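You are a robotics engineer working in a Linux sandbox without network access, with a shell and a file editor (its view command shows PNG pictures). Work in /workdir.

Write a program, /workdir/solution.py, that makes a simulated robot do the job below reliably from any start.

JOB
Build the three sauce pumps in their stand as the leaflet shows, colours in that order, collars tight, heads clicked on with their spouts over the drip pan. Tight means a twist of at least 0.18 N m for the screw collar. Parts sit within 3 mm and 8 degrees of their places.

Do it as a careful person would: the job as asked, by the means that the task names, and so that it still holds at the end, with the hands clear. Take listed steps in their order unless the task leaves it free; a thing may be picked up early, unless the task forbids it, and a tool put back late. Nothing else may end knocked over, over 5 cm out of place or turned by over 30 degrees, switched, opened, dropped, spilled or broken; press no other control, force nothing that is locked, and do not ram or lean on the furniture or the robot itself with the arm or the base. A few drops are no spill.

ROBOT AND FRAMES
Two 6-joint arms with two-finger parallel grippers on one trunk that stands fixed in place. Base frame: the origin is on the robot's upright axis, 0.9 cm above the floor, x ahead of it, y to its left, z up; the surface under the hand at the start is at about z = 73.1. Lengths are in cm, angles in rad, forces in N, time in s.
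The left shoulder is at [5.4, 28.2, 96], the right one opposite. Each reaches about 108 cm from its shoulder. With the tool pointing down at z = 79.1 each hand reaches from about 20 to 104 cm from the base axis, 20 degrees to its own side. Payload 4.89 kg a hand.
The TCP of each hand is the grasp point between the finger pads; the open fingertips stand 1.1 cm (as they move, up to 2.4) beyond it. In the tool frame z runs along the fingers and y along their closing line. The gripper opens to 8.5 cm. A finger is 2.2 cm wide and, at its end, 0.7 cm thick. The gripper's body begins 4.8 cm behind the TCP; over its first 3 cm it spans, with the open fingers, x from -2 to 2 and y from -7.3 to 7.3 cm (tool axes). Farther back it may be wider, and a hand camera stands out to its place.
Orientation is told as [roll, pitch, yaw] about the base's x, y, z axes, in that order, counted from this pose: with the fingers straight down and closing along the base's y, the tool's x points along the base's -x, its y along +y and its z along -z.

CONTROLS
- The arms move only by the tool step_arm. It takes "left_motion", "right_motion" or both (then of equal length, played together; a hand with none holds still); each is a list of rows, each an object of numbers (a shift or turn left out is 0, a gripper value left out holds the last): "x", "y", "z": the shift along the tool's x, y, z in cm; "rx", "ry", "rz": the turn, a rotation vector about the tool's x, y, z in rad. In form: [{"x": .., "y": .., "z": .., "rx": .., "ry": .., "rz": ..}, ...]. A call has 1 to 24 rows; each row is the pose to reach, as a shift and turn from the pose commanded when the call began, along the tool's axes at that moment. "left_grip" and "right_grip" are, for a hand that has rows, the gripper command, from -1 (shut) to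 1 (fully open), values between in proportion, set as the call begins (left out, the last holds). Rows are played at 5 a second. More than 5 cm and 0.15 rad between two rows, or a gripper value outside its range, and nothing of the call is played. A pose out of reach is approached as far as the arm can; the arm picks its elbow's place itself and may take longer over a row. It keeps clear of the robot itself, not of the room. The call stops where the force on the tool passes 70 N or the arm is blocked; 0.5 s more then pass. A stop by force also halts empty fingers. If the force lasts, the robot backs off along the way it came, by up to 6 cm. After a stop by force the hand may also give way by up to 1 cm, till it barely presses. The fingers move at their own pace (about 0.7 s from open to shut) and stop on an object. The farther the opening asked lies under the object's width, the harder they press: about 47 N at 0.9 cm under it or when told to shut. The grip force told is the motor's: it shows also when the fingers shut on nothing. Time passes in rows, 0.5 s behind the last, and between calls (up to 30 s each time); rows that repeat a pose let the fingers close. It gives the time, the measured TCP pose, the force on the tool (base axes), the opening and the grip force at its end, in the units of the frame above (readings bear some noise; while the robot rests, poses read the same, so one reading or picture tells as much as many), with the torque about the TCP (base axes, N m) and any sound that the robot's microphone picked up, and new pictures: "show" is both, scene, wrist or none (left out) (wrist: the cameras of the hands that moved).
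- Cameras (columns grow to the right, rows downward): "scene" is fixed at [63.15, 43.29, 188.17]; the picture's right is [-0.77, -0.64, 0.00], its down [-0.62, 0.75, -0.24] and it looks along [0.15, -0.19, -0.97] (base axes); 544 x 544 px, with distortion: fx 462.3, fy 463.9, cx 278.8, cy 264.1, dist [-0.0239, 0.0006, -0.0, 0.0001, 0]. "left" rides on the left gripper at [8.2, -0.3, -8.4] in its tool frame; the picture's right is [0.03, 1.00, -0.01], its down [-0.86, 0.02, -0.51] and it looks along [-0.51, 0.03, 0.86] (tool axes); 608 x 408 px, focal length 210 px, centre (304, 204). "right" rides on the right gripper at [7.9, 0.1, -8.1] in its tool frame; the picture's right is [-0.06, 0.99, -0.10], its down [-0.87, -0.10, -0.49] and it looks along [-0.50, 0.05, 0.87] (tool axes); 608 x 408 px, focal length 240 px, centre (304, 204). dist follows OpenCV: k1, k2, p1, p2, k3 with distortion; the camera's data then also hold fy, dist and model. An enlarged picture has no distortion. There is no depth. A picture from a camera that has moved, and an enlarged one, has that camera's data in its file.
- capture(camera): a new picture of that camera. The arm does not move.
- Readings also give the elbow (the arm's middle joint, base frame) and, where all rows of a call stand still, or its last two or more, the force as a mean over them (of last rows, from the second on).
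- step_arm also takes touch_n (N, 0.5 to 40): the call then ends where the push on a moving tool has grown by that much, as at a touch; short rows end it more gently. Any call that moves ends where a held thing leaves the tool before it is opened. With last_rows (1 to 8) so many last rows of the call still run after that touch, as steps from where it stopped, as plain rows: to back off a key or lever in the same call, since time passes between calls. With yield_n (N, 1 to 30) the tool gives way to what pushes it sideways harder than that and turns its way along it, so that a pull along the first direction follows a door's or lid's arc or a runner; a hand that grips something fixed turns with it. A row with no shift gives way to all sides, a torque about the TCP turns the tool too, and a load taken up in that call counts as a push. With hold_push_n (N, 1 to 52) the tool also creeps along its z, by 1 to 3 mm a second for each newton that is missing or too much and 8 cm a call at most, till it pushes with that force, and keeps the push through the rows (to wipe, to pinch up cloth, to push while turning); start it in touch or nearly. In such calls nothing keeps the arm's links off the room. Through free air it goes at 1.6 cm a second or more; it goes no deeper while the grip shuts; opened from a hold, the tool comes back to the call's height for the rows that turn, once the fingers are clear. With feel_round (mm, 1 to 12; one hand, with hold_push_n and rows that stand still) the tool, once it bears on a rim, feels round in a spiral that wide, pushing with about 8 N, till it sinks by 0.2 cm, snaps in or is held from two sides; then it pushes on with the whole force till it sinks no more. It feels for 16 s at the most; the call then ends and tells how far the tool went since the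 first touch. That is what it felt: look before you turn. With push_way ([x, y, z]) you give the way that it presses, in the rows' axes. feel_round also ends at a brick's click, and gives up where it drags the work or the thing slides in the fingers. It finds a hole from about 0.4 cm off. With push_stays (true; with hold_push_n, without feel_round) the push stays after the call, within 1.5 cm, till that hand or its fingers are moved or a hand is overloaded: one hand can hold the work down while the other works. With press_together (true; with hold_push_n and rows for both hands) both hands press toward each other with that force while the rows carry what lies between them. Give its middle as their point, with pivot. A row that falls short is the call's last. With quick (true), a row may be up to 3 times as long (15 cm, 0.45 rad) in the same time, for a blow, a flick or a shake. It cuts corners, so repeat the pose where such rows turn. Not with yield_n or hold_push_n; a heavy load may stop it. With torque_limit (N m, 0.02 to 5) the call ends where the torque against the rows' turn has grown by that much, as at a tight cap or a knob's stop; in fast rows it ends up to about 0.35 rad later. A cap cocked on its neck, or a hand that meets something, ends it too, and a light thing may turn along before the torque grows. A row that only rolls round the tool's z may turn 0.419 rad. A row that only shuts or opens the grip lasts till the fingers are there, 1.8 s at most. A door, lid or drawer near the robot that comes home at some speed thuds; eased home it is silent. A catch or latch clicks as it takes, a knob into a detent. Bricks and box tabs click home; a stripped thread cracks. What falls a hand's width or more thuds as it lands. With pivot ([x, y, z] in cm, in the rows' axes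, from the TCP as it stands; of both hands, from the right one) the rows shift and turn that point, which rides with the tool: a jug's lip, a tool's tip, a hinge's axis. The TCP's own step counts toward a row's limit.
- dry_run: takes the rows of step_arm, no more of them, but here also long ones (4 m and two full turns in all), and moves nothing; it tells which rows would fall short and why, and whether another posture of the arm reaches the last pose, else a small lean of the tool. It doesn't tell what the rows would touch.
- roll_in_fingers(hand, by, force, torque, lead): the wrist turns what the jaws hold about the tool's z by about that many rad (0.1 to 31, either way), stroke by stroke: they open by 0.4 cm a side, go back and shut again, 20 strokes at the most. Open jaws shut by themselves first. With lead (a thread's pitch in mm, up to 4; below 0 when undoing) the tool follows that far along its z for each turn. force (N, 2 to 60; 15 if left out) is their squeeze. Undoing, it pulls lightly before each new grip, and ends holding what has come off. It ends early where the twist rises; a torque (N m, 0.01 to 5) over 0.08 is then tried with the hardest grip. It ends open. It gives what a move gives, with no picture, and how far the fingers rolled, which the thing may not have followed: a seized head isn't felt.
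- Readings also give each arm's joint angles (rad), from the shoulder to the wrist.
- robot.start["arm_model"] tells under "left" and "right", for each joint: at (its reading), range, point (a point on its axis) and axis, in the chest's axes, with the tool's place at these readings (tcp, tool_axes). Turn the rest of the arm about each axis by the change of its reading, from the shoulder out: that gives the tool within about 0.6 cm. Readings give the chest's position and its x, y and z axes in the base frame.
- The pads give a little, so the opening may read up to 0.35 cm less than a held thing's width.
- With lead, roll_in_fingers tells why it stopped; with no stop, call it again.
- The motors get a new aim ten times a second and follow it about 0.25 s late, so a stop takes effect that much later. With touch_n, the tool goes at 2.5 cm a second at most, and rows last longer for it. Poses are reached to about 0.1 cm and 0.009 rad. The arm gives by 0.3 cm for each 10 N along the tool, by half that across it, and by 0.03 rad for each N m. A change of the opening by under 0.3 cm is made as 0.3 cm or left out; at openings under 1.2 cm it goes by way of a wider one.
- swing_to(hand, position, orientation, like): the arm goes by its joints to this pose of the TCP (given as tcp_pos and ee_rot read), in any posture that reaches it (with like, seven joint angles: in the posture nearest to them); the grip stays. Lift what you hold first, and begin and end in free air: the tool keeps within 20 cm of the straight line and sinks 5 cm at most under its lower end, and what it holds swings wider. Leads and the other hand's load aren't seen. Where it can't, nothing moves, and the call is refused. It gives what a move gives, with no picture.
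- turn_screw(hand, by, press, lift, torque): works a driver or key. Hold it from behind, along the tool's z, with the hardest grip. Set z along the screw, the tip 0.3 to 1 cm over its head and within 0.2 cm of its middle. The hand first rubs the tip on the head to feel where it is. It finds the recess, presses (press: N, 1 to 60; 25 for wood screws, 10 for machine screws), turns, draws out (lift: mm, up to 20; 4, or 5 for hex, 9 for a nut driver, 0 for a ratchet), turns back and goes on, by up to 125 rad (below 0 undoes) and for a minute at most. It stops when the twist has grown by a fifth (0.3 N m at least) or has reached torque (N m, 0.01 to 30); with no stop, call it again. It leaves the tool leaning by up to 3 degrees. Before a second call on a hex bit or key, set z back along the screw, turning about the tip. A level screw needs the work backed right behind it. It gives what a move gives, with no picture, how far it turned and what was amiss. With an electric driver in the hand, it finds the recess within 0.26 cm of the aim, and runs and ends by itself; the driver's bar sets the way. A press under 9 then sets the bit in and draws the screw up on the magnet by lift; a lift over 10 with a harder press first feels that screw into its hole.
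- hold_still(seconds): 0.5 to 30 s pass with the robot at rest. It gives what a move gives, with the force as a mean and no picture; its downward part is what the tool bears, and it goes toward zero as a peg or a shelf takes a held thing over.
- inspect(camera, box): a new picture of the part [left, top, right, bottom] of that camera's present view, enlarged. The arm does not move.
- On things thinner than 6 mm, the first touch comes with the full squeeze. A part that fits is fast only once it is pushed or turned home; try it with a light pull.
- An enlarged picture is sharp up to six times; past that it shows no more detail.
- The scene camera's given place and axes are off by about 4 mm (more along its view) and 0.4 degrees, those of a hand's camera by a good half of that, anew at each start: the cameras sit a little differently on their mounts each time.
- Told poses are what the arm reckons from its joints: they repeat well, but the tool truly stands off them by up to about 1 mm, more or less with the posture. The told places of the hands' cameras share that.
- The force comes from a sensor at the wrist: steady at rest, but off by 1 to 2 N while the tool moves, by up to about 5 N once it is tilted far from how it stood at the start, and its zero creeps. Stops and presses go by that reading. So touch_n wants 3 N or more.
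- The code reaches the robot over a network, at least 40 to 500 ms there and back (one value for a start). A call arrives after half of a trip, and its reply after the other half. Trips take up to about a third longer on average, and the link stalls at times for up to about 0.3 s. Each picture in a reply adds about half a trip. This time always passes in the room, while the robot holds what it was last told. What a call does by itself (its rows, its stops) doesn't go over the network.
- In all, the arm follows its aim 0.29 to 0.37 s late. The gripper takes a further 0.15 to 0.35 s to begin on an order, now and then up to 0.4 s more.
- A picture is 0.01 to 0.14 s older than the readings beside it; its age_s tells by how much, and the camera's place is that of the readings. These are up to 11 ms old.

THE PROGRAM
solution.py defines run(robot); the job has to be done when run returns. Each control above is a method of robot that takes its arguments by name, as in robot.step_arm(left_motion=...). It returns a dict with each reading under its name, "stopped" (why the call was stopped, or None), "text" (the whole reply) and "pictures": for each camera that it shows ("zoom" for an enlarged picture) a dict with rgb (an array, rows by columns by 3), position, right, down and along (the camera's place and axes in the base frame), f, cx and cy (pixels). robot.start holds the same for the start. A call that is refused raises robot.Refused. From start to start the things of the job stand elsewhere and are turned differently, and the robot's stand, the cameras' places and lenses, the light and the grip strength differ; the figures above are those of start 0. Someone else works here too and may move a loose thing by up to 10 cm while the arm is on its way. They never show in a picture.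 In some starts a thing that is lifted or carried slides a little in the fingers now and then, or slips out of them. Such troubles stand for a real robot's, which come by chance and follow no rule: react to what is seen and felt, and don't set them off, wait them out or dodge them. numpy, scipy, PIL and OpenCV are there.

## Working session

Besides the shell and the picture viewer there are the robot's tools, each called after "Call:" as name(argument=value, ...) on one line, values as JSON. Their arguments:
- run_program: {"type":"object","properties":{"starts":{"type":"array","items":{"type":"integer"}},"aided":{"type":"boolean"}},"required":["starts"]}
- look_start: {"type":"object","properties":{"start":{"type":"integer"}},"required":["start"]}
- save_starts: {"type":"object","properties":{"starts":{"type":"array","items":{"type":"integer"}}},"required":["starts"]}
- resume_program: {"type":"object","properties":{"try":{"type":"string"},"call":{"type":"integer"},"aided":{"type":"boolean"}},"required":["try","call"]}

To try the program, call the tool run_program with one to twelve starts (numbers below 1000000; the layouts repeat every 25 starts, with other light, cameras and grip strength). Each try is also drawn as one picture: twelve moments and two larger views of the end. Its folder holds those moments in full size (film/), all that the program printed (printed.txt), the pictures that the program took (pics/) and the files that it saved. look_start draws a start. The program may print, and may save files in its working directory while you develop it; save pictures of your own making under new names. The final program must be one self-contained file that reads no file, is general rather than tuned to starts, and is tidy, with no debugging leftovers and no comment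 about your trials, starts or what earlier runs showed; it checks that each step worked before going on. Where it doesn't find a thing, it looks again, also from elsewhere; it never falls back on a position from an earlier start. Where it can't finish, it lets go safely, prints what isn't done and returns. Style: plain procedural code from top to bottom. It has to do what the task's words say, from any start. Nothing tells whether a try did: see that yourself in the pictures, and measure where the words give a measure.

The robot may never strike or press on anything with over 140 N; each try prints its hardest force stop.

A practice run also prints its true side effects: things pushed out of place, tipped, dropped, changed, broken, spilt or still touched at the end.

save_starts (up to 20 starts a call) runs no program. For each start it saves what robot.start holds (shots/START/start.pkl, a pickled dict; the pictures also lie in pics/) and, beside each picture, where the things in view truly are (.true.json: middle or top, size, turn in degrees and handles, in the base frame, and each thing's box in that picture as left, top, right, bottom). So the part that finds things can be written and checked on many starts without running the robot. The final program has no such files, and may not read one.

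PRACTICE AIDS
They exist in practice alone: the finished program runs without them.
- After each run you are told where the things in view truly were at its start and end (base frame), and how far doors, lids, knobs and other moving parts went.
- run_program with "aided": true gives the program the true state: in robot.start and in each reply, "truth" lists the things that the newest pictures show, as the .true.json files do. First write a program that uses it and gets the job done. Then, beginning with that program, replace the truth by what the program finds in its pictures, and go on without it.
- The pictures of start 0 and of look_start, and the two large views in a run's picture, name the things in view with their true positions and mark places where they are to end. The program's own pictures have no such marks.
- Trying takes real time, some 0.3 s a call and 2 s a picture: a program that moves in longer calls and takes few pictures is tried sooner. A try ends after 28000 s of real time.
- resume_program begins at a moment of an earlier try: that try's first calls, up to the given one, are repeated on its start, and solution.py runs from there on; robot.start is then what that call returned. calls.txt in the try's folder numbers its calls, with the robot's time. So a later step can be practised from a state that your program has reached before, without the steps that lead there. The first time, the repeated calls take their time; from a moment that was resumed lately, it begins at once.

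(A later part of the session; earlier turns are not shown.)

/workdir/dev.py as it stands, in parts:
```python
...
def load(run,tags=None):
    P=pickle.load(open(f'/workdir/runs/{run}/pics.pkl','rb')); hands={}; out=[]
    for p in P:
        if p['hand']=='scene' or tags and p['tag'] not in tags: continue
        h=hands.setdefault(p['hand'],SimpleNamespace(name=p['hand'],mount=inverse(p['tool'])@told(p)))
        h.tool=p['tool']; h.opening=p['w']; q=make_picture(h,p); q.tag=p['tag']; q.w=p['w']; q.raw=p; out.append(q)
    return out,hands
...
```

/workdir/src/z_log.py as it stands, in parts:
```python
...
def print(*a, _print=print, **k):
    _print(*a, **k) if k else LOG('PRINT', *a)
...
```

```bash
cd /workdir && cat src/80_job.py
```

```text
# ----------------------------------------------------------------------------
# Building a part in
# ----------------------------------------------------------------------------

def line_up(world, hand, goal):
    """Hold a part over its place and measure both; give the tool's pose with the part home.

    A part that would hide its counterpart from the camera is held a little aside.
    """
    part, holder = hand.load, holder_of(world, hand.load)
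    depth = STEPS[part.kind][2] * world.scale
    for _ in range(3):
        before = goal @ inverse(hand.hold)
        mouth = apply(goal, box(-4, 4, -4, 4, min(depth - 3, 0), depth))
        ahead = unit(before[:2, 0])
        lead = ((before @ hand.mount)[:2, 3] - goal[:2, 3]) @ ahead
        aside = min(0.6 * lead - 4, 0) * ahead * (part.kind in ("collar", "head"))
        picture, known = hover(world, hand, shift(*aside) @ goal, depth + 3, [mouth]), holder.pose
        if refit(holder, [picture], world.things, IN_PLACE) < 0.3:
            place(holder, known)
            raise Mishap(f"the {holder.kind} is not seen under the {part.kind}", stand_of(world))
        keep_level(holder, known)
        goal = place_of(world, part, goal)
        distance, angle = apart(before, goal @ inverse(hand.hold))
        if distance < 0.3 and angle < 0.04:
            break
    return goal @ inverse(hand.hold)


def lower_in(world, hand, tool):
    """Lower a part toward its place till it bears; a plate passes in front of the stand's wall."""
    depth = STEPS[hand.load.kind][2] * world.scale
    ahead = -0.35 * stand_of(world).pose[:3, 1] * (hand.load.kind == "plate")
    path = [hand.aim]
    for offset, step in ((ahead + (depth + 2) * UP, 0.5), (ahead + (depth + 0.35) * UP, 0.4),
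                         ((depth + 0.35) * UP, 0.2), ((depth - 0.4) * UP, 0.1),
                         (0.4 * UP, 0.3), (-0.6 * UP, 0.1)):
        path += between(hand, path[-1], shift(*offset) @ tool, step)
    play(hand, path[1:], touch_n=4)


def push(hand, force, sway=0.0, **feeling):
    """Push the load straight down with a force, going twice round a circle if it is to sway."""
    way = [float(part) for part in -hand.aim[2, :3]]
    circle = [shift(*point) @ hand.aim for point in ring(sway, 0, sides=9) if sway]
    poses = 2 * circle + [hand.aim] * (4 if sway else 8)
    play(hand, poses, hold_push_n=force, push_way=way, **feeling)


def twirl(hand, by, **limit):
    """Turn a collar along its thread till it stops or comes off; give how far it has sunk."""
    turned = 0.0
    for _ in range(3):
        note(hand, hand.robot.roll_in_fingers(hand=hand.name, by=by, force=25,
                                              lead=math.copysign(10 * PITCH, by), **limit))
        hand.aim = hand.tool
        turned += float(hand.reply["text"].partition("fingers rolled:")[2].split()[0])
        if "stopped:" in hand.reply["text"]:
            break
    return PITCH * turned / math.tau


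def screw_on(world, hand):
    """Take the collar anew along its axis and turn it tight; back it off if it jams too high."""
    collar, hand.load = hand.load, None
    seat, height = place_of(world, collar), height_of(world, collar)
    heading = yaw_of(hand.tool @ spin(z=math.pi / 2)) - math.pi / 2
    tool = shift(*seat[:3, 3]) @ spin(z=heading) @ DOWN
    for _ in range(3):
        set_opening(hand, hand.width + 0.8)
        move(hand, shift(z=height + 0.4 + fingertip(hand.width)) @ tool, 0.5)
        sunk = twirl(hand, 20, torque=TWIST)
        if sunk > min(height, THREAD) - 0.4 and "torque asked" in hand.reply["text"]:
            place(collar, seat)
            return True
        twirl(hand, -8)
    return False


def drive_home(world, hand):
    """Push the held part in till it sinks no more or clicks, screw a collar tight, and let go."""
    part, clicks = hand.load, hand.clicks
    if part.kind == "pan":
        push(hand, 4, sway=0.3)
    for force in STEPS[part.kind][4][:1 if part.kind == "head" and part.fast else None]:
        for _ in range(6):
            before = height_of(world, part)
            push(hand, force)
            sinking = -0.5 < height_of(world, part) < before - 0.12
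            if hand.clicks > clicks or not sinking:
                break
        if hand.clicks > clicks or (part.kind != "head" and height_of(world, part) < 0.2):
            break
    if part.kind == "collar":
        part.fast = screw_on(world, hand)
    else:
        part.fast = part.fast or part.kind != "head" or hand.clicks > clicks
    release(hand)


def has_entered(world, part):
    """Whether a part stands straight in or on its counterpart."""
    off = inverse(place_of(world, part)) @ part.pose
    return (length(off[:2, 3]) < 0.4 and off[2, 2] > 0.99
            and -0.5 < off[2, 3] < STEPS[part.kind][2] * world.scale - 0.2)


def put_in(world, hand, goal):
    """Start a part into its counterpart, feeling for the opening if need be, and drive it home."""
    part = hand.load
    depth = STEPS[part.kind][2] * world.scale
    entered = {"pan": depth + 0.4, "plunger": depth - 0.4, "collar": THREAD + 0.5,
               "head": depth - 0.3}.get(part.kind, 0.5)
    if has_entered(world, part):
        straight = shift(z=height_of(world, part)) @ place_of(world, part)
        move(hand, straight @ inverse(hand.hold), touch_n=15)
        return drive_home(world, hand)
    lift(world, hand)
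    for attempt in range(3):
        lower_in(world, hand, line_up(world, hand, goal))
        if height_of(world, part) > entered and part.kind != "plate":
            push(hand, min(STEPS[part.kind][4][0], 14))
        if entered < height_of(world, part) < depth + 0.45:
            push(hand, min(STEPS[part.kind][4][0], 14), feel_round=2 + attempt)
        if height_of(world, part) < entered:
            return drive_home(world, hand)
        move(hand, shift(z=depth + 2 - height_of(world, part)) @ hand.aim, 0.5)
    raise Mishap(f"the {part.kind} does not go in")


def can_screw(hand, seats, stretch):
    """Whether a hand can stand straight over these seats of a collar with no more stretch."""
    return posture(hand, shift(z=9) @ seats @ DOWN).stretch < stretch


def build_in(world, part):
    for _ in range(ATTEMPTS):
        goals = alike_poses(part, place_of(world, part))
        hand_costs = [[0 if part.kind != "collar" or can_screw(hand, goals[0], 80.4) else np.inf]
                      for hand in world.hands]
        if advance(world, part, goals, hand_costs, put_in):
            return
    raise RuntimeError(f"a {part.kind} could not be put in")


def misplaced(world, parts):
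    """Look at the stand from several sides; give the parts that are not at their places."""
    point = np.mean([apply(place_of(world, part), part.shape.corners.max(axis=0) * UP)
                     for part in parts], axis=0)
    pictures = looks(world, point, 13, slants=(0.6, 0.8))
    wrong = []
    for part in parts:
        detach(world, part)
        last, seat = part.pose, place_of(world, part)
        place(part, seat)
        faint = part.kind in ("plunger", "collar")
        seen = refit(part, pictures, world.things, SEATED) > (0.3 if faint else 0.4)
        off = inverse(seat) @ part.pose
        if (seen and length(off[:2, 3]) < 0.4
                and abs(off[2, 3]) < (0.32 if part.kind == "pan" else 0.23)
                and length(turn_of(off)) < (0.06 if part.kind == "head" else 0.1)):
            keep_level(part, seat)
            holder_of(world, part).parts.append(part)
        else:
            place(part, part.pose if seen else last)
            wrong.append(part)
    return wrong


# ----------------------------------------------------------------------------
# The job
# ----------------------------------------------------------------------------

def building_site(world):
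    """Where the stand should be, so that the fewest things need to be moved twice."""
    stand = stand_of(world)
    sites = np.array([shift(x, y, world.table) @ spin(z=-math.pi / 2)
                      for x in range(60, 90, 2) for y in range(-16, 40, 2)])
    margin = np.array([inside_table(world, apply(site, stand.shape.corners)[:, :2]).min()
                       for site in sites])
    sites, costs = sites[margin > -1], 2 * ramp(margin[margin > -1], 12, -1) ** 2
    half = stand.shape.corners[:, :2].max(axis=0)
    for number, thing in enumerate(without(world.things, stand)):
        offsets = (footprint(thing) - sites[:, None, :2, 3]) @ sites[:, :2, :2]
        room = (np.abs(offsets) - half).max(axis=2).min(axis=1)
        price = 1 if thing.kind in LYING_ABOUT else 30
        costs += price * (room < 3) + 0.5 * ramp(room, 9, 3)
        if thing.kind in STEPS and thing.kind != "barrel":
            pump = world.order.index(thing.colour) if thing.colour else number % 3
            seats = sites @ shift(POCKETS[pump], *STEPS[thing.kind][:2])
            goals = shift(z=STEPS[thing.kind][2] - 3) @ seats[:, None] @ turns(
                KINDS[thing.kind][2] or 4)
            grips = grips_of(thing, MAKESHIFT)
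            ways = (grip_costs(world, grips, goals.reshape(-1, 4, 4))
                    + grip_costs(world, grips, [thing.pose])).min(axis=2)
            ways = ways.reshape(len(sites), -1, 2).min(axis=1)
            if thing.kind == "collar":
                able = np.transpose([can_screw(hand, seats, 79) for hand in world.hands])
                ways, costs = np.where(able, ways, np.inf), costs + 100 * ~able.any(axis=1)
            costs += np.minimum(ways.min(axis=1) / EXTRA_MOVE, price) * (room >= 3)
    return sites[np.argmin(costs)]


def lay_down_leaners(world, ground):
    """Put on the table, off a piece of ground, each barrel that leans on what is to be moved."""
    props = [thing for thing in world.things if thing.kind in ("stand", "plate", "pan", "bottle")]
    for barrel in all_of(world, "barrel"):
        raised = middle_of(barrel)[2] > world.table + 1.8
        if raised and any(depths_in(barrel, prop).max() > -0.3 for prop in props):
            spots, costs = free_poses(world, barrel, [ground])
            if plan_move(world, barrel, spots, costs):
                carry(world, barrel, spots, costs)


def clear_ground(world, thing, pose, shunned=()):
    """Move away what lies where a thing is to stand; small parts in turn make way for the pan."""
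    grounds = [*shunned, footprint(thing, pose)]
    for other in without(world.things, thing, stand_of(world)):
        if cKDTree(grounds[-1]).query(footprint(other))[0].min() < 2.5:
            spots, costs = free_poses(world, other, grounds)
            if other.kind == "pan" and not plan_move(world, other, spots):
                large = without(world.things, *all_of(world, "head"), *all_of(world, "collar"))
                spots, costs = free_poses(among(world, large), other, grounds)
                for best in np.argsort(costs.ravel())[:1]:
                    clear_ground(world, other, spots[best], grounds)
                spots, costs = free_poses(world, other, grounds)
            carry(world, other, spots, costs)


def set_stand(world):
    """Clear a site that the arms reach, set the stand there and measure it."""
    stand, site = stand_of(world), building_site(world)
    lay_down_leaners(world, footprint(stand, site))
    clear_ground(world, stand, site)
    carry(world, stand, site[None])
    for hand in world.hands[::-1]:
        calibrate(world, hand, stand)


def next_part(world, kind, pump):
    """The part of a kind for a pump: that of its colour, or the one that is easiest to take."""
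    def difficulty(part):
        tree = obstacles(without(world.things, part))
        return grip_costs(world, grips_of(part, MAKESHIFT), [part.pose], tree).min()

    return min((part for part in all_of(world, kind)
                if part.pump is None and part.colour in (None, world.order[pump])), key=difficulty)


def do_step(world, kind):
    """Build in those parts of a kind that are missing; put right those that don't sit well."""
    for pump in (1,) if kind == "pan" else (0, 1, 2):
        if all(part.pump != pump for part in all_of(world, kind)):
            part = next_part(world, kind, pump)
            part.pump = pump
            build_in(world, part)
    for _ in range(4):
        parts = all_of(world, kind)
        wrong = misplaced(world, parts)
        wrong += [part for part in without(parts, *wrong) if not part.fast]
        if not wrong:
            return
        print(f"a {kind} is not home; trying again")
        find_again(world, stand_of(world))
        for part in wrong:
            find_again(world, part)
            build_in(world, part)
    raise RuntimeError(f"a {kind} is not home")


def new_world(robot):
    hands = []
    for name, side in (("left", 1), ("right", -1)):
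        hand = SimpleNamespace(robot=robot, name=name, side=side, load=None, clicks=0)
        note(hand, robot.start)
        shot = robot.capture(camera=name)["pictures"][name]
        axes = Rotation.from_matrix(np.transpose([shot["right"], shot["down"], shot["along"]]))
        hand.aim = hand.tool
        hand.mount = inverse(hand.tool) @ frame(axes.as_matrix(), shot["position"])
        hand.lens = make_picture(hand, shot)
        hands.append(hand)
    return SimpleNamespace(hands=hands, things=[], table=None, scale=0.96, border=None)


def clear_hands(world):
    """Put down what a hand still holds, and take both hands away from the work."""
    for hand in world.hands:
        if hand.load:
            give_up_load(world, hand)
    for hand in world.hands:
        take_turn(world, hand)


def prepare(world):
    world.things = []
    survey(world)
    world.border = table_border(world)
    world.order = read_leaflet(world)


def finish_off(world):
    """Put back the rack if it had to be moved, and check once more the parts that can shift."""
    for rack in all_of(world, "rack"):
        if rack.home is not None:
            carry(world, rack, rack.home[None])
            rack.home = None
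    for kind in ("pan", "head"):
        do_step(world, kind)


def persist(world, action, *details):
    """Do a stage of the job; if it fails, clear the hands and take it up again."""
    for _ in range(3):
        try:
            action(world, *details)
            return True
        except (RuntimeError, ValueError, cv2.error, world.hands[0].robot.Refused) as trouble:
            print(*trouble.args[:1])
        if action is not clear_hands:
            persist(world, clear_hands)
    return False


def run(robot):
    world = new_world(robot)
    stages = [("finding the parts", prepare), ("setting up the stand", set_stand)]
    stages += [(f"the step with the {kind}", do_step, kind) for kind in STEPS]
    stages += [("the last check", finish_off), ("clearing the hands", clear_hands)]
    while stages and persist(world, *stages[0][1:]):
        stages.pop(0)
    if stages:
        print("Not done:", "; ".join(stage[0] for stage in stages))
    else:
        print("The three pumps are built.")
```

```bash
cd /workdir && cat src/z_log.py build.sh t20.py; cat sim.py; sed -n 255,292p runs/038_start446/calls.txt | tr '\n' ';'
```

```text
# ---- development harness: logging, overlays, checkpoints (never part of the final file) ----
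import pickle, time, os, traceback
np.set_printoptions(suppress=True, linewidth=200, precision=2)
_D = SimpleNamespace(calls=0, clock=0, log=None, world=None, n=0, raw=[], depth=0)
def LOG(*a):
    print('%d@%.0f' % (_D.calls, _D.clock), *a, file=_D.log, flush=True)
def _p(T):
    return '%s t%.0f y%.0f' % (T[:3, 3].round(2), math.degrees(math.acos(np.clip(T[2, 2], -1, 1))), math.degrees(yaw_of(T)))
def _nm(t): return getattr(t, 'kind', 'pads') + ((getattr(t, 'colour', None) or '')[:1].upper())
class _Robot:
    def __init__(s, r): s.r = r; s.start = r.start; s.Refused = r.Refused
    def __getattr__(s, n):
        def call(**k):
            r = getattr(s.r, n)(**k); _D.calls += 1; _D.clock = r.get('clock', _D.clock); _D.last = r
            if n not in ('capture', 'inspect'):
                ex = [l for l in r['text'].split('\n') if not l.startswith(('left_', 'right_', 'chest', 'clock', 'left joints', 'right joints'))]
                h = k.get('hand') or ('left' if 'left_motion' in k else 'right')
                g = {a: b for a, b in k.items() if not a.endswith(('_motion', '_grip'))}
                ex = [l for l in ex if 'as much as was asked' not in l]
                if ex: LOG('   ~', g, r[h + '_tcp_pos'], 'F', r[h + '_contact_force'], 'M', r[h + '_ft_torque'], 'w', r[h + '_grip_width'], ' | '.join(ex))
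            return r
        return call
def _wrap(name, after=None, before=None):
    f = globals().get(name)
    if not f: return
    def g(*a, **k):
        b = before(*a, **k) if before else None
        t0 = time.process_time(); r = f(*a, **k); _D.dt = time.process_time() - t0
        if after: after(r, b, *a, **k)
        return r
    globals()[name] = g
def _pic(r, b, hand, shot):
    r.call = _D.calls
    _D.raw.append(dict(call=_D.calls, hand=hand.name, tool=hand.tool, w=hand.opening, mount=hand.mount, **{k: shot[k] for k in ('f', 'cx', 'cy')}))
def _refit(r, b, thing, pictures, others, play, pivot=None):
    _D.depth -= 1; _fit(r, b, thing, pictures, others, pivot=pivot, leeway=play)
def _fit(r, b, thing, pictures, others=(), *a, **k):
    if _D.depth: return
    d = apply(thing.pose, thing.shape.middle) - apply(b, thing.shape.middle)
    if k.get('pivot') is not None: d = d @ k['pivot'][:3, :3]
    LOG('  held' if k.get('pivot') is not None else '  seat' if k.get('leeway') is SEATED else '  fit', _nm(thing), '%.2f' % r, 'd', d.round(2), '%.1fdeg' % math.degrees(apart(b, thing.pose)[1]), _p(thing.pose), *(['hue %.2f/%.2f' % (hue_of(colours_of(_D.world, thing, pictures)), thing.hue)] if getattr(thing, 'hue', None) is not None else []))
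    _D.raw.append(dict(fit=_nm(thing), calls=[p.call for p in pictures], pose=thing.pose, before=b, scale=thing.shape.scale, mount=pictures[0].hand.mount, share=r, held=k.get('pivot') is not None, play=k.get('leeway'), others=[(o.kind, o.pose) for o in others if o is not thing]))
    for pic in pictures[-2:]:
      if not hasattr(pic, 'drawn'): pic.drawn = (255 * (pic.rgb / 255.) ** .75).astype(np.uint8)
      v = edges_in_view(thing, pic, others)
      for (x, y), rim in zip(v.pixels, v.rim): cv2.circle(pic.drawn, (int(x * 16), int(y * 16)), 12, (0, 255, 0) if rim else (0, 160, 255), -1, cv2.LINE_AA, 4)
      cv2.imwrite('o%03d.jpg' % pic.call, pic.drawn[..., ::-1], [cv2.IMWRITE_JPEG_QUALITY, 80])
def _in(*a, **k): _D.depth += 1
def _searched(r, b, world, kind, pictures, *a, **k):
    s = [(_p(t.pose), round(match(world, t, pictures, leeway=FIXED, doubt=.03), 2)) for t in r[0]]; _D.depth -= 1
    LOG('search', kind, '%.0fs' % _D.dt, *s, ('doubt', r[1]) if r[1] else '')
def _table(r, b, world, *a): _D.depth -= 1; LOG('table', r, world.table, world.scale)
def _plan(r, b, world, thing, *a, **k):
    LOG('PLAN', _nm(thing), '%.0fs' % _D.dt, _p(thing.pose), *((r.hand.name, 'w%.1f' % r.grip.width, 'take', _p(thing.pose @ r.grip.pose), 'leave', _p(r.goal @ r.grip.pose), '' if r.final else 'VIA') if r else ['NONE']))
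def CHECK(world, tag):
    strip = lambda o, bad: {k: v for k, v in vars(o).items() if k not in bad}
    pickle.dump(dict(calls=_D.calls, world=strip(world, ('hands', 'things')), hands=[strip(h, ('robot', 'lens', 'reply')) for h in world.hands],
                     things=[dict(strip(t, ('shape',)), scale=t.shape.scale, parts=[[o is p for o in world.things].index(True) for p in t.parts]) for t in world.things]), open('c%03d.pkl' % _D.calls, 'wb'))
    LOG('== checkpoint', tag)
def RESTORE(robot, path):
    c = pickle.load(open(path, 'rb')); _D.calls = c['calls']; world = new_world(robot); vars(world).update(c['world'])
    for h, d in zip(world.hands, c['hands']): vars(h).update(d)
    for d in c['things']: world.things.append(SimpleNamespace(shape=sized(design(d['kind']), d.pop('scale')), **d))
    for t in world.things: t.parts = [world.things[i] for i in t.parts]
    return world
_wrap('refit', _refit, lambda t, *a, **k: (_in(), t.pose)[1])
_wrap('make_picture', _pic); _wrap('fit', _fit, lambda t, *a, **k: t.pose); _wrap('search', _searched, _in); _wrap('find_table', _table, _in); _wrap('plan_move', _plan)
def _bb(r, b, *a): _D.depth -= 1; LOG('block %.2f' % r[0], r[1] and _p(r[1].pose))
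def _bp(r, b, w, t, poses, pics, area):
    _D.depth -= 1; LOG('  glimpses', ['%.2f' % s for s, _ in r]); u = twin(t); place(u, r[0][1] if r else t.pose); _fit(r[0][0] if r else 0, u.pose, u, pics, without(w.things, t))
_wrap('best_block', _bb, _in); _wrap('glimpses', _bp, _in)
_wrap('turn_name_up', lambda r, b, w, t, p: LOG('  name up', t.pose[:3, 2]))
_wrap('read_leaflet', lambda r, b, w: LOG('order', r)); _wrap('building_site', lambda r, b, w: LOG('site', _p(r)))
_wrap('calibrate', lambda r, b, w, h, t: LOG('CAL', h.name, t.kind, 'table %.2f scale %.4f' % (w.table, w.scale), (h.mount @ inverse(b))[:3, 3], turn_of(h.mount @ inverse(b)) * 1e3), lambda w, h, t: h.mount)
def print(*a, _print=print, **k):
    _print(*a, **k) if k else LOG('PRINT', *a)
_wrap('grasp', lambda r, b, w, h, t, g: LOG('  grasped w %.2f/%.2f' % (h.opening, g.width)))
_wrap('give_up_load', None, lambda w, h: LOG('   state', _p(h.tool), 'F', h.force, 'M', h.reply[h.name + '_ft_torque'], 'w', h.opening, (h.reply['stopped'] or '')[:30]))
_wrap('sink_to_ground', lambda r, b, h, w: LOG('  sunk %.2f' % (h.tool[2, 3] - b + .15)), lambda h, w: h.tool[2, 3])
_wrap('lower_in', lambda r, b, w, h, t: LOG('  lowered', _nm(h.load), '%.2f' % height_of(w, h.load)))
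_wrap('push', lambda r, b, h, f, **k: LOG('  pushed', f, k or '', '%.2f' % height_of(_D.world, h.load), 'F%.0f' % h.force[2], 'clicks', h.clicks))
def _chk(w, kind='stand'):
    h = w.hands[1]; move(h, h.aim); CHECK(w, kind)
_wrap('do_step', None, _chk); _wrap('set_stand', None, _chk)
_wrap('find_again', lambda r, b, w, t, *a: LOG('found again', _nm(t), _p(t.pose)), lambda w, t, *a: LOG('FIND AGAIN', _nm(t)))
_wrap('new_world', lambda r, b, *a: setattr(_D, 'world', r))
_run = run
def run(robot):
    _D.log = open('log.txt', 'w')
    try: _run(_Robot(robot))
    except Exception: LOG('CRASH', ' < '.join('%s:%d' % (f.name, f.lineno) for f in traceback.extract_tb(__import__('sys').exc_info()[2])[::-1] if f.name != 'g'), traceback.format_exc().split('\n')[-2])
    finally: pickle.dump(_D.raw, open('raw.pkl', 'wb')); LOG('cpu %.0f' % time.process_time())
#!/bin/sh
# ./build.sh final | ./build.sh [extra dev file]
cd /workdir
if [ "$1" = final ]; then cat src/[0-9]*.py > solution.py; else cat src/[0-9]*.py $1 src/z_log.py > solution.py; fi
python3 -m py_compile solution.py && wc -l solution.py
from dev import *
import sys, dev
def world_at(run, k=0):
    c=pickle.load(open(sorted(glob.glob(f'runs/{run}/c*.pkl'))[k],'rb')); w=SimpleNamespace(**c['world'],things=[],hands=[SimpleNamespace(**h) for h in c['hands']])
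    for d in c['things']: w.things.append(SimpleNamespace(shape=sized(design(d['kind']), d.pop('scale')), **d))
    for t in w.things: t.parts=[w.things[i] for i in t.parts]
    return w
def cases(run, limit=400):
    w=world_at(run); b=max(all_of(w,'barrel'),key=lambda t:middle_of(t)[2]); w.things=without(w.things,b)
    R,pics,F=replay(run); last=int(sorted(glob.glob(f'runs/{run}/c*.pkl'))[0][-7:-4])
    for r in R:
        if r['fit']=='barrel' and len(r['calls'])==3 and r['calls'][-1]<min(last,limit):
            P=pics(r['calls']); vis=[float(sightings(p,apply(b.pose,b.shape.skin[::20])[None])[1].mean()) for p in P]
            if min(vis)>.3 and length(r['before'][:2,3]-middle_of(b)[:2])<17: yield w,b,r,P,vis
if __name__=='__main__':
  for run in sys.argv[1:]:
    for w,b,r,P,vis in cases(run):
        t=twin(b); s=fit(t,P,w.things,leeway=FREE,doubt=.3); c=colouring(w,t,P)
        t0=time.time(); T=tumbled(w,b,P,around(r['before'][:3,3],18),[]); d=[round(length(apply(p,b.shape.middle)-middle_of(b))+5*length(p[:3,2]-b.pose[:3,2]),1) for p in T]
        print(run[-2:],r['calls'],'got %.2f'%r['share'],np.round(vis,1),'true fit %.2f col %.2f'%(s,c),'overl',overlaps(w,t),'tumbled best',min(d),'rank',int(np.argmin(d)),'%.0fs'%(time.time()-t0),flush=True)
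# planner-only simulation on stored or shuffled layouts
from dev import *
import dev, sys
G=vars(dev); MR=make_room
def world_of(k):
    table,scale,T=pickle.load(open(f'tmp/world{k}.pkl','rb'))
    hands=[SimpleNamespace(name=n,side=s,load=None,opening=8.5) for n,s in (('left',1),('right',-1))]
    for h in hands: h.aim=h.tool=rest_pose(h)
    w=SimpleNamespace(hands=hands,things=[],table=table,scale=scale,order=['red','brown','yellow'])
    for kind,pose,col in T:
        t=new_thing(w,kind,pose); t.colour=col; w.things.append(t)
    return w
def draw(w,tag='',k=3):
    im=np.full((75*k,145*k,3),255,np.uint8)
    px=lambda p:np.stack([(95-p[:,1])*k,(125-p[:,0])*k],1).round().astype(int)
    for x in (57,80,100): cv2.line(im,*px(np.array([[x,95],[x,-50]])),(220,220,220))
    for y in (0,50): cv2.line(im,*px(np.array([[50,y],[125,y]])),(220,220,220))
    for t in w.things:
        c=dict(pan=(0,0,0),stand=(200,100,0),head=(0,0,255),bottle=(0,140,255),barrel=(0,160,0),collar=(0,0,0)).get(t.kind,(140,140,140))
        for p in px(footprint(t)): cv2.circle(im,p,1,c,-1)
    cv2.putText(im,str(tag),(5,15),0,.5,(0,0,0)); return im
def shuffle(w,seed):
    """new places for the small parts, like the task's own"""
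    r=np.random.default_rng(seed); S=all_of(w,'stand')[0]; P=np.concatenate([footprint(t) for t in w.things]); x0=P[:,0].min(); y0=S.pose[1,3]
    L=[t for t in w.things if t.kind in ('bottle','barrel','head','collar')]; rest=without(w.things,*L)
    for t in L:
        tree=cKDTree(np.concatenate([footprint(o) for o in rest]))
        while 1:
            m=middle_of(t); left=t.kind in('bottle','barrel')
            p=shift(r.uniform(x0,110 if t.kind=='barrel' else 104),y0+(r.uniform(5,55) if left else -r.uniform(5,50)))@spin(z=r.uniform(0,6.3))@shift(-m[0],-m[1])@t.pose
            f=footprint(t,p)
            if tree.query(f)[0].min()>1.5 and f[:,0].min()>x0: break
        t.pose=p; rest.append(t)
def dry(k,seed=0):
    w=world_of(k); log=[]
    if k==8: all_of(w,'leaflet')[0].pose=shift(106,15,w.table+.45)@spin(z=-math.pi/2)
    while len(all_of(w,'barrel'))<3 or len(all_of(w,'bottle'))<3 or len(all_of(w,'collar'))<3:
        R=all_of(w,'rack')[0]; b=all_of(w,'barrel')[0]; m=middle_of(b)
        t=new_thing(w,'barrel',R.pose@shift(1,13,m[2]-w.table)@spin(z=3.0)@spin(x=1.447)@shift(*-b.shape.middle)); w.things.append(t)
    all_of(w,'rack')[0].parts=all_of(w,'plunger'); all_of(w,'block')[0].parts=all_of(w,'plate')
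    for kind in('bottle','plate','head'):
        for t,c in zip(all_of(w,kind),np.random.default_rng(k+seed).permutation(w.order)): t.colour=c
    if seed: shuffle(w,seed*100+k)
    w.border=table_border(w)
    def g(world,hand,thing,grip):
        detach(world,thing); hand.load=thing; hand.grip=grip; T=thing.pose@grip.pose; hand.t0=math.degrees(math.acos(min(1,-T[2,2])))
    def tag(hand,goal): return '%s%s%d/%d'%(hand.load.kind[:3],hand.name[0].upper(),hand.t0,math.degrees(math.acos(min(1,-(goal@hand.grip.pose)[2,2])))+.5)+('*%g'%hand.grip.cost if hand.grip.cost else '')
    def pd(world,hand,goal): log.append('('+tag(hand,goal)+')'); place(hand.load,goal); hand.load=None
    def pi(world,hand,goal): log.append(tag(hand,goal)); place(hand.load,goal); hand.load.fast=True; holder_of(world,hand.load).parts.append(hand.load); hand.load=None
    G.update(grasp=g,lift=lambda *a:None,put_down=pd,put_in=pi,calibrate=lambda *a:None,misplaced=lambda *a:[])
    def mr(world,thing,*a):
        tree=obstacles(without(world.things,thing)); gr=grips_of(thing)
        log.append('ROOM %s %s free%d/%d'%(thing.kind,apply(thing.pose,[(0,0,0),(0,0,10)])[:,:2].round().astype(int).tolist(),np.isfinite(grip_costs(world,gr,[thing.pose],tree)).sum(),np.isfinite(grip_costs(world,gr,[thing.pose])).sum()))
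        if sum('ROOM' in l for l in log)>3: raise RuntimeError('loop')
        MR(world,thing,*a)
    G.update(make_room=mr); t0=time.time()
    try:
        set_stand(w)
        for kind in STEPS: do_step(w,kind)
        R=all_of(w,'rack')[0]
        if R.home is not None: carry(w,R,R.home[None])
    except Exception as e: log.append('FAIL '+repr(e)); cv2.imwrite(f'tmp/f{k}_{seed}.png',draw(w,(k,seed),5))
    print(k,seed,'%.0fs'%(time.time()-t0),all_of(w,'stand')[0].pose[:2,3].round(),' '.join(l for l in log if V or l[0] in '(RF' or '*3' in l or '/6' in l or '/45' in l and l[:3]!='bar'),flush=True)
    return w
V=0
if __name__=='__main__':
    for a in sys.argv[1:]: dry(*map(int,a.split('.')))
255 777.0 s step_arm;256 777.1 s inspect;257 782.8 s step_arm;258 784.0 s step_arm;259 784.1 s inspect;260 788.2 s step_arm;261 788.4 s inspect;262 803.1 s step_arm;263 804.7 s step_arm;264 808.9 s step_arm;265 809.0 s inspect;266 811.5 s step_arm;267 815.0 s step_arm;268 817.5 s step_arm;269 819.2 s step_arm;270 824.9 s step_arm;271 826.2 s step_arm;272 826.4 s inspect;273 828.5 s step_arm;274 828.7 s inspect;275 834.5 s step_arm;276 837.2 s step_arm;277 839.6 s step_arm;278 842.3 s step_arm;279 844.1 s step_arm;280 847.7 s step_arm;281 847.9 s inspect;282 850.3 s step_arm;283 853.7 s step_arm;284 856.0 s step_arm;285 857.8 s step_arm;286 863.0 s step_arm;287 863.2 s inspect;288 869.0 s step_arm;289 871.8 s step_arm;290 874.1 s step_arm;291 876.9 s step_arm;292 878.8 s step_arm;
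```

```bash
cd /workdir
cat src/x1.py src/x7.py src/x8.py src/x9.py; cat > tmp/probe.py <<'E'
import numpy as np, cv2
def run(robot):
    r=robot.start
    def show(tag,r):
        print(tag, r['clock'], r['left_tcp_pos'], r['left_ee_rot'], 'F',r['left_contact_force'], 'w',r['left_grip_width'], r['left_finger_force'], r.get('stopped'))
    show('start',r)
    p=robot.capture(camera='left'); cv2.imwrite('a0.png',p['pictures']['left']['rgb'][...,::-1])
    for t in p.get('truth',[]):
        if 'bottle' in str(t): print(t)
E
cp tmp/probe.py solution.py
```

```text
# dev: let go of loads at random moments of a carry
_R = SimpleNamespace(rng=None, n={}, p=0.25)
_travel0, _play0 = travel, play
def travel(world, hand, goal, opening=None):
    global play
    if _R.rng is None: _R.rng = np.random.default_rng(int(hand.robot.start['left_tcp_pos'][0] * 1000 + world.table * 1e4))
    L = hand.load
    if L and L.kind not in ('stand', 'rack') and apart(hand.aim, goal)[0] > 5 and not _R.n.get(id(L)) and _R.rng.random() < _R.p:
        _R.n[id(L)] = 1
        def play(hand, poses, opening=None):
            k = max(2, int(len(poses) * _R.rng.random() ** 1.3) - 2)
            _play0(hand, poses[:k]); LOG('DROP', _nm(L), '%d/%d' % (k, len(poses)), _p(L.pose), 'h%.1f' % (lowest(L, L.pose) - world.table))
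            hand.load = None; _play0(hand, poses[k:k + 4], min(hand.width + 1.5, OPEN)); place(L, hand.tool @ hand.hold)
            raise Mishap('dropped')
    try: return _travel0(world, hand, goal, opening)
    finally: play = _play0

def run(robot):
    world = new_world(robot); hand = world.hands[0]
    tool = hand.tool @ shift(z=6); tool = shift(z=.03) @ tool
    LOG(_p(hand.tool), posture(hand, np.array([hand.tool, tool])).stretch, hand.force)
    set_opening(hand, 3.04)
    ok = play(hand, between(hand, hand.aim, tool @ shift(z=-4)) + [tool @ shift(z=-0.3), tool, tool], touch_n=6)
    LOG(ok, _p(hand.tool), hand.force, hand.reply['left_ft_torque'], hand.reply['stopped'])
    robot.capture(camera='left'); robot.capture(camera='scene')

def run(robot):
    world=new_world(robot); prepare(world)
    for kind in STEPS:
        h=world.hands[1]; move(h,h.aim); CHECK(world,kind)
        for pump in (1,) if kind=="pan" else range(3):
            build_in(world, kind, pump)
    for hand in world.hands: take_turn(world, hand)
def run(robot):
    world = RESTORE(robot, '/workdir/runs/023_start157/c531.pkl')
    persist(world, finish_off); persist(world, clear_hands)
```

Call:
resume_program(try="038_start446", call=291, aided=true)

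```text
start 446: the program ran to its end; ended at 877 s after 1 calls; force stops 0; side effects: none; picture: runs/039_start446/film.png
truly, at the start (base frame, cm): pump stand middle [87.6, 22.0, 77.0], turned 177.0 degrees; pump bottle middle [108.6, 65.2, 79.9], turned 53.0 degrees; pump barrel middle [87.6, 73.6, 75.5], turned -26.0 degrees; pump plunger middle [85.7, 58.4, 78.6], turned 70.0 degrees; name plate middle [95.2, -12.6, 77.1], turned -88.0 degrees; pump bottle middle [66.3, 51.2, 79.9], turned 34.0 degrees; pump barrel middle [89.0, 62.7, 80.3], turned -144.0 degrees; pump plunger middle [85.9, 53.1, 78.6], turned 161.0 degrees; name plate middle [91.9, -12.7, 77.1], turned -88.0 degrees; pump bottle middle [80.2, 36.1, 79.9], turned -17.0 degrees; pump barrel middle [98.5, 42.9, 75.5], turned 160.0 degrees; pump plunger middle [86.1, 47.9, 78.6], turned -31.0 degrees; name plate middle [88.6, -12.8, 77.1], turned -88.0 degrees; drip pan middle [68.8, 27.2, 75.5], turned -102.0 degrees; screw collar middle [81.2, -26.1, 76.0], turned 73.0 degrees; pump head middle [63.8, -14.6, 75.9], turned -22.0 degrees
truly, at the end (base frame, cm): pump stand middle [76.0, 16.1, 77.0], turned -90.0 degrees; pump bottle middle [115.0, 57.3, 77.1], turned 115.0 degrees; pump barrel middle [87.6, 73.6, 75.5], turned -26.0 degrees; pump plunger middle [85.7, 58.4, 78.6], turned 70.0 degrees; name plate middle [75.9, 23.7, 79.1], turned -90.0 degrees; pump bottle middle [79.4, 16.0, 80.6], turned 0.0 degrees; pump barrel middle [89.0, 62.7, 80.3], turned -144.0 degrees; pump plunger middle [85.9, 53.1, 78.6], turned 161.0 degrees; name plate middle [76.0, 16.1, 79.1], turned -89.0 degrees; pump bottle middle [79.5, 8.5, 80.6], turned -89.0 degrees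; pump barrel middle [98.5, 42.9, 75.5], turned 160.0 degrees; pump plunger middle [86.1, 47.9, 78.6], turned -31.0 degrees; name plate middle [75.9, 8.5, 79.1], turned -90.0 degrees; drip pan middle [71.9, 15.9, 76.3], turned 90.0 degrees; screw collar middle [81.2, -26.1, 76.0], turned 73.0 degrees; pump head middle [63.8, -14.6, 75.9], turned -22.0 degrees
start 876.9 [79.5, 8.49, 83.9] [-0.003, 0.002, -1.562] F [-0.8, 0.5, 0.8] w 6.24 0.0 None
{'name': 'pump bottle', 'centre': [115.0, 57.3, 77.1], 'size': [5.1, 5.1, 10.6], 'yaw': 115.0, 'tilt': 90, 'foot_top_z': [74.6, 79.7]}
{'name': 'pump bottle', 'centre': [79.4, 16.0, 80.6], 'size': [5.1, 5.1, 10.6], 'yaw': 0.0, 'tilt': 0, 'foot_top_z': [75.3, 85.9]}
{'name': 'pump bottle', 'centre': [79.5, 8.5, 80.6], 'size': [5.1, 5.1, 10.6], 'yaw': -89.0, 'tilt': 0, 'foot_top_z': [75.3, 85.9]}
```

```bash
cd /workdir && cp old/final_v3.py solution.py && sed -n 225,256p runs/038_start446/calls.txt | tr '\n' ';' ; echo; python3 - <<'E'
import glob,json
for f in sorted(glob.glob('runs/038_start446/pics/*.json')):
    n=int(f.split('/')[-1][:3])
    if 255<=n<=300:
        d=json.load(open(f)); print(n, {k:d[k] for k in d if k in('position','along','clock','time')})
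E
```

```text
225 693.1 s step_arm;226 698.8 s step_arm;227 700.4 s step_arm;228 700.5 s capture;229 706.4 s step_arm;230 711.9 s step_arm;231 714.2 s step_arm;232 716.5 s step_arm;233 718.5 s step_arm;234 722.7 s step_arm;235 722.9 s inspect;236 727.6 s step_arm;237 727.8 s inspect;238 733.2 s step_arm;239 733.4 s inspect;240 736.0 s step_arm;241 739.5 s step_arm;242 742.2 s step_arm;243 744.0 s step_arm;244 747.4 s step_arm;245 749.8 s step_arm;246 751.7 s step_arm;247 755.2 s step_arm;248 755.4 s inspect;249 761.1 s step_arm;250 762.3 s step_arm;251 762.4 s inspect;252 765.5 s step_arm;253 765.7 s inspect;254 773.2 s step_arm;255 777.0 s step_arm;256 777.1 s inspect;
256 {'position': [82.17, 59.11, 97.55], 'along': [-0.1652, -0.4485, -0.8784]}
258 {'position': [69.49, 45.93, 97.56], 'along': [0.4164, 0.2654, -0.8696]}
260 {'position': [77.54, 42.43, 92.42], 'along': [0.0758, 0.3955, -0.9153]}
268 {'position': [69.63, 24.06, 90.93], 'along': [0.0307, -0.3999, -0.9161]}
275 {'position': [55.97, 15.86, 100.26], 'along': [0.6536, 0.0275, -0.7563]}
277 {'position': [79.63, 30.13, 100.03], 'along': [-0.3029, -0.5893, -0.749]}
279 {'position': [92.0, 67.62, 89.78], 'along': [0.9284, -0.0796, -0.3632]}
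289 {'position': [88.35, 60.88, 106.97], 'along': [0.4086, -0.2787, -0.8692]}
292 {'position': [93.48, 43.78, 107.08], 'along': [0.1132, 0.4204, -0.9002]}
294 {'position': [101.99, 58.99, 109.16], 'along': [-0.1907, -0.1561, -0.9691]}
297 {'position': [100.76, 64.88, 95.21], 'along': [0.5641, -0.4238, -0.7087]}
```

```bash
cd /workdir && cat > tmp/probe.py <<'E'
import numpy as np, cv2
from scipy.spatial.transform import Rotation
def run(robot):
    r=robot.start
    def show(tag,r):
        print(tag, r['clock'], r['left_tcp_pos'], r['left_ee_rot'], 'F',r['left_contact_force'], 'w',r['left_grip_width'], r['left_finger_force'], r.get('stopped'))
    def pic(n):
        p=robot.capture(camera='left'); cv2.imwrite('a%d.png'%n,p['pictures']['left']['rgb'][...,::-1])
        for t in p.get('truth',[]):
            if 'bottle' in t['name'] and t['centre'][0]>95: print('   ',t['centre'],t['tilt'],t['yaw'])
    show('start',r); pic(0)
    R=Rotation.from_euler('xyz',r['left_ee_rot']).as_matrix()@np.diag([-1,1,-1.])
    up=R.T@np.array([0,0,1.])
    for k in range(1,6):
        r=robot.step_arm(left_motion=[dict(zip('xyz',map(float,up*d))) for d in (.5,1,1.5)]); show('up',r); pic(k)
E
cp tmp/probe.py solution.py
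```

```text
(no output)
```

Call:
resume_program(try="038_start446", call=243, aided=true)

```text
start 446: the program ran to its end; ended at 752 s after 11 calls; force stops 0; side effects: sauce bottle is still touched; picture: runs/040_start446/film.png
truly, at the start (base frame, cm): pump stand middle [87.6, 22.0, 77.0], turned 177.0 degrees; pump bottle middle [108.6, 65.2, 79.9], turned 53.0 degrees; pump barrel middle [87.6, 73.6, 75.5], turned -26.0 degrees; pump plunger middle [85.7, 58.4, 78.6], turned 70.0 degrees; name plate middle [95.2, -12.6, 77.1], turned -88.0 degrees; pump bottle middle [66.3, 51.2, 79.9], turned 34.0 degrees; pump barrel middle [89.0, 62.7, 80.3], turned -144.0 degrees; pump plunger middle [85.9, 53.1, 78.6], turned 161.0 degrees; name plate middle [91.9, -12.7, 77.1], turned -88.0 degrees; pump bottle middle [80.2, 36.1, 79.9], turned -17.0 degrees; pump barrel middle [98.5, 42.9, 75.5], turned 160.0 degrees; pump plunger middle [86.1, 47.9, 78.6], turned -31.0 degrees; name plate middle [88.6, -12.8, 77.1], turned -88.0 degrees; drip pan middle [68.8, 27.2, 75.5], turned -102.0 degrees; screw collar middle [81.2, -26.1, 76.0], turned 73.0 degrees; pump head middle [63.8, -14.6, 75.9], turned -22.0 degrees
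truly, at the end (base frame, cm): pump stand middle [76.0, 16.1, 77.0], turned -90.0 degrees; pump bottle middle [108.9, 65.2, 89.8], turned 53.0 degrees; pump barrel middle [87.6, 73.6, 75.5], turned -26.0 degrees; pump plunger middle [85.7, 58.4, 78.6], turned 70.0 degrees; name plate middle [75.9, 23.7, 79.1], turned -90.0 degrees; pump bottle middle [66.3, 51.2, 79.9], turned 34.0 degrees; pump barrel middle [89.0, 62.7, 80.3], turned -144.0 degrees; pump plunger middle [85.9, 53.1, 78.6], turned 161.0 degrees; name plate middle [76.0, 16.1, 79.1], turned -89.0 degrees; pump bottle middle [80.2, 36.1, 79.9], turned -17.0 degrees; pump barrel middle [98.5, 42.9, 75.5], turned 160.0 degrees; pump plunger middle [86.1, 47.9, 78.6], turned -31.0 degrees; name plate middle [75.9, 8.5, 79.1], turned -90.0 degrees; drip pan middle [71.9, 15.9, 76.3], turned 90.0 degrees; screw collar middle [81.2, -26.1, 76.0], turned 73.0 degrees; pump head middle [63.8, -14.6, 75.9], turned -22.0 degrees
start 744.0 [107.84, 65.33, 88.45] [-0.002, -0.785, -0.122] F [0.7, -1.1, -0.2] w 3.0 36.9 None
    [108.8, 65.2, 82.3] 0 53.0
up 745.5 [107.83, 65.31, 89.95] [-0.002, -0.784, -0.121] F [0.8, -1.1, -0.2] w 3.0 36.5 None
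    [108.8, 65.2, 83.8] 0 53.0
up 747.0 [107.85, 65.33, 91.43] [-0.002, -0.785, -0.122] F [0.9, -1.3, -0.2] w 3.0 36.8 None
    [108.8, 65.2, 85.3] 0 53.0
up 748.7 [107.85, 65.32, 92.9] [-0.002, -0.785, -0.12] F [0.8, -1.2, -0.3] w 3.0 36.7 None
    [108.8, 65.2, 86.8] 0 53.0
up 750.2 [107.89, 65.32, 94.45] [-0.002, -0.785, -0.122] F [0.9, -1.3, -0.3] w 3.0 37.2 None
    [108.9, 65.2, 88.3] 0 53.0
up 751.8 [107.88, 65.32, 95.92] [-0.002, -0.785, -0.122] F [0.7, -1.3, -0.1] w 3.0 37.2 None
    [108.9, 65.2, 89.8] 0 53.0
```

```bash
cd /workdir && wc -l solution.py && cp old/final_v3.py solution.py && md5sum solution.py && cat src/[0-9]*.py | md5sum && ls runs | tail -4 && ls runs/040_start446 && python3 - <<'E'
import cv2, numpy as np
a=cv2.imread('runs/040_start446/a0.png'); ims=[a]+[cv2.imread(f'runs/038_start446/pics/{n}_zoom.png') for n in (279,289,297)]
ims=[cv2.resize(i,(int(i.shape[1]*400/i.shape[0]),400)) for i in ims]
r1=np.hstack(ims[:2]); r2=np.hstack(ims[2:]); W=max(r1.shape[1],r2.shape[1])
cv2.imwrite('tmp/far446.png',np.vstack([np.pad(r,((0,0),(0,W-r.shape[1]),(0,0))) for r in (r1,r2)]))
E
```

```text
15 solution.py
6517afdd36d4efe18086a1651be9be72  solution.py
6517afdd36d4efe18086a1651be9be72  -
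038_start419
038_start446
039_start446
040_start446
a0.png
a1.png
a2.png
a3.png
a4.png
a5.png
calls.txt
film
film.png
pics
printed.txt
solution.py
```

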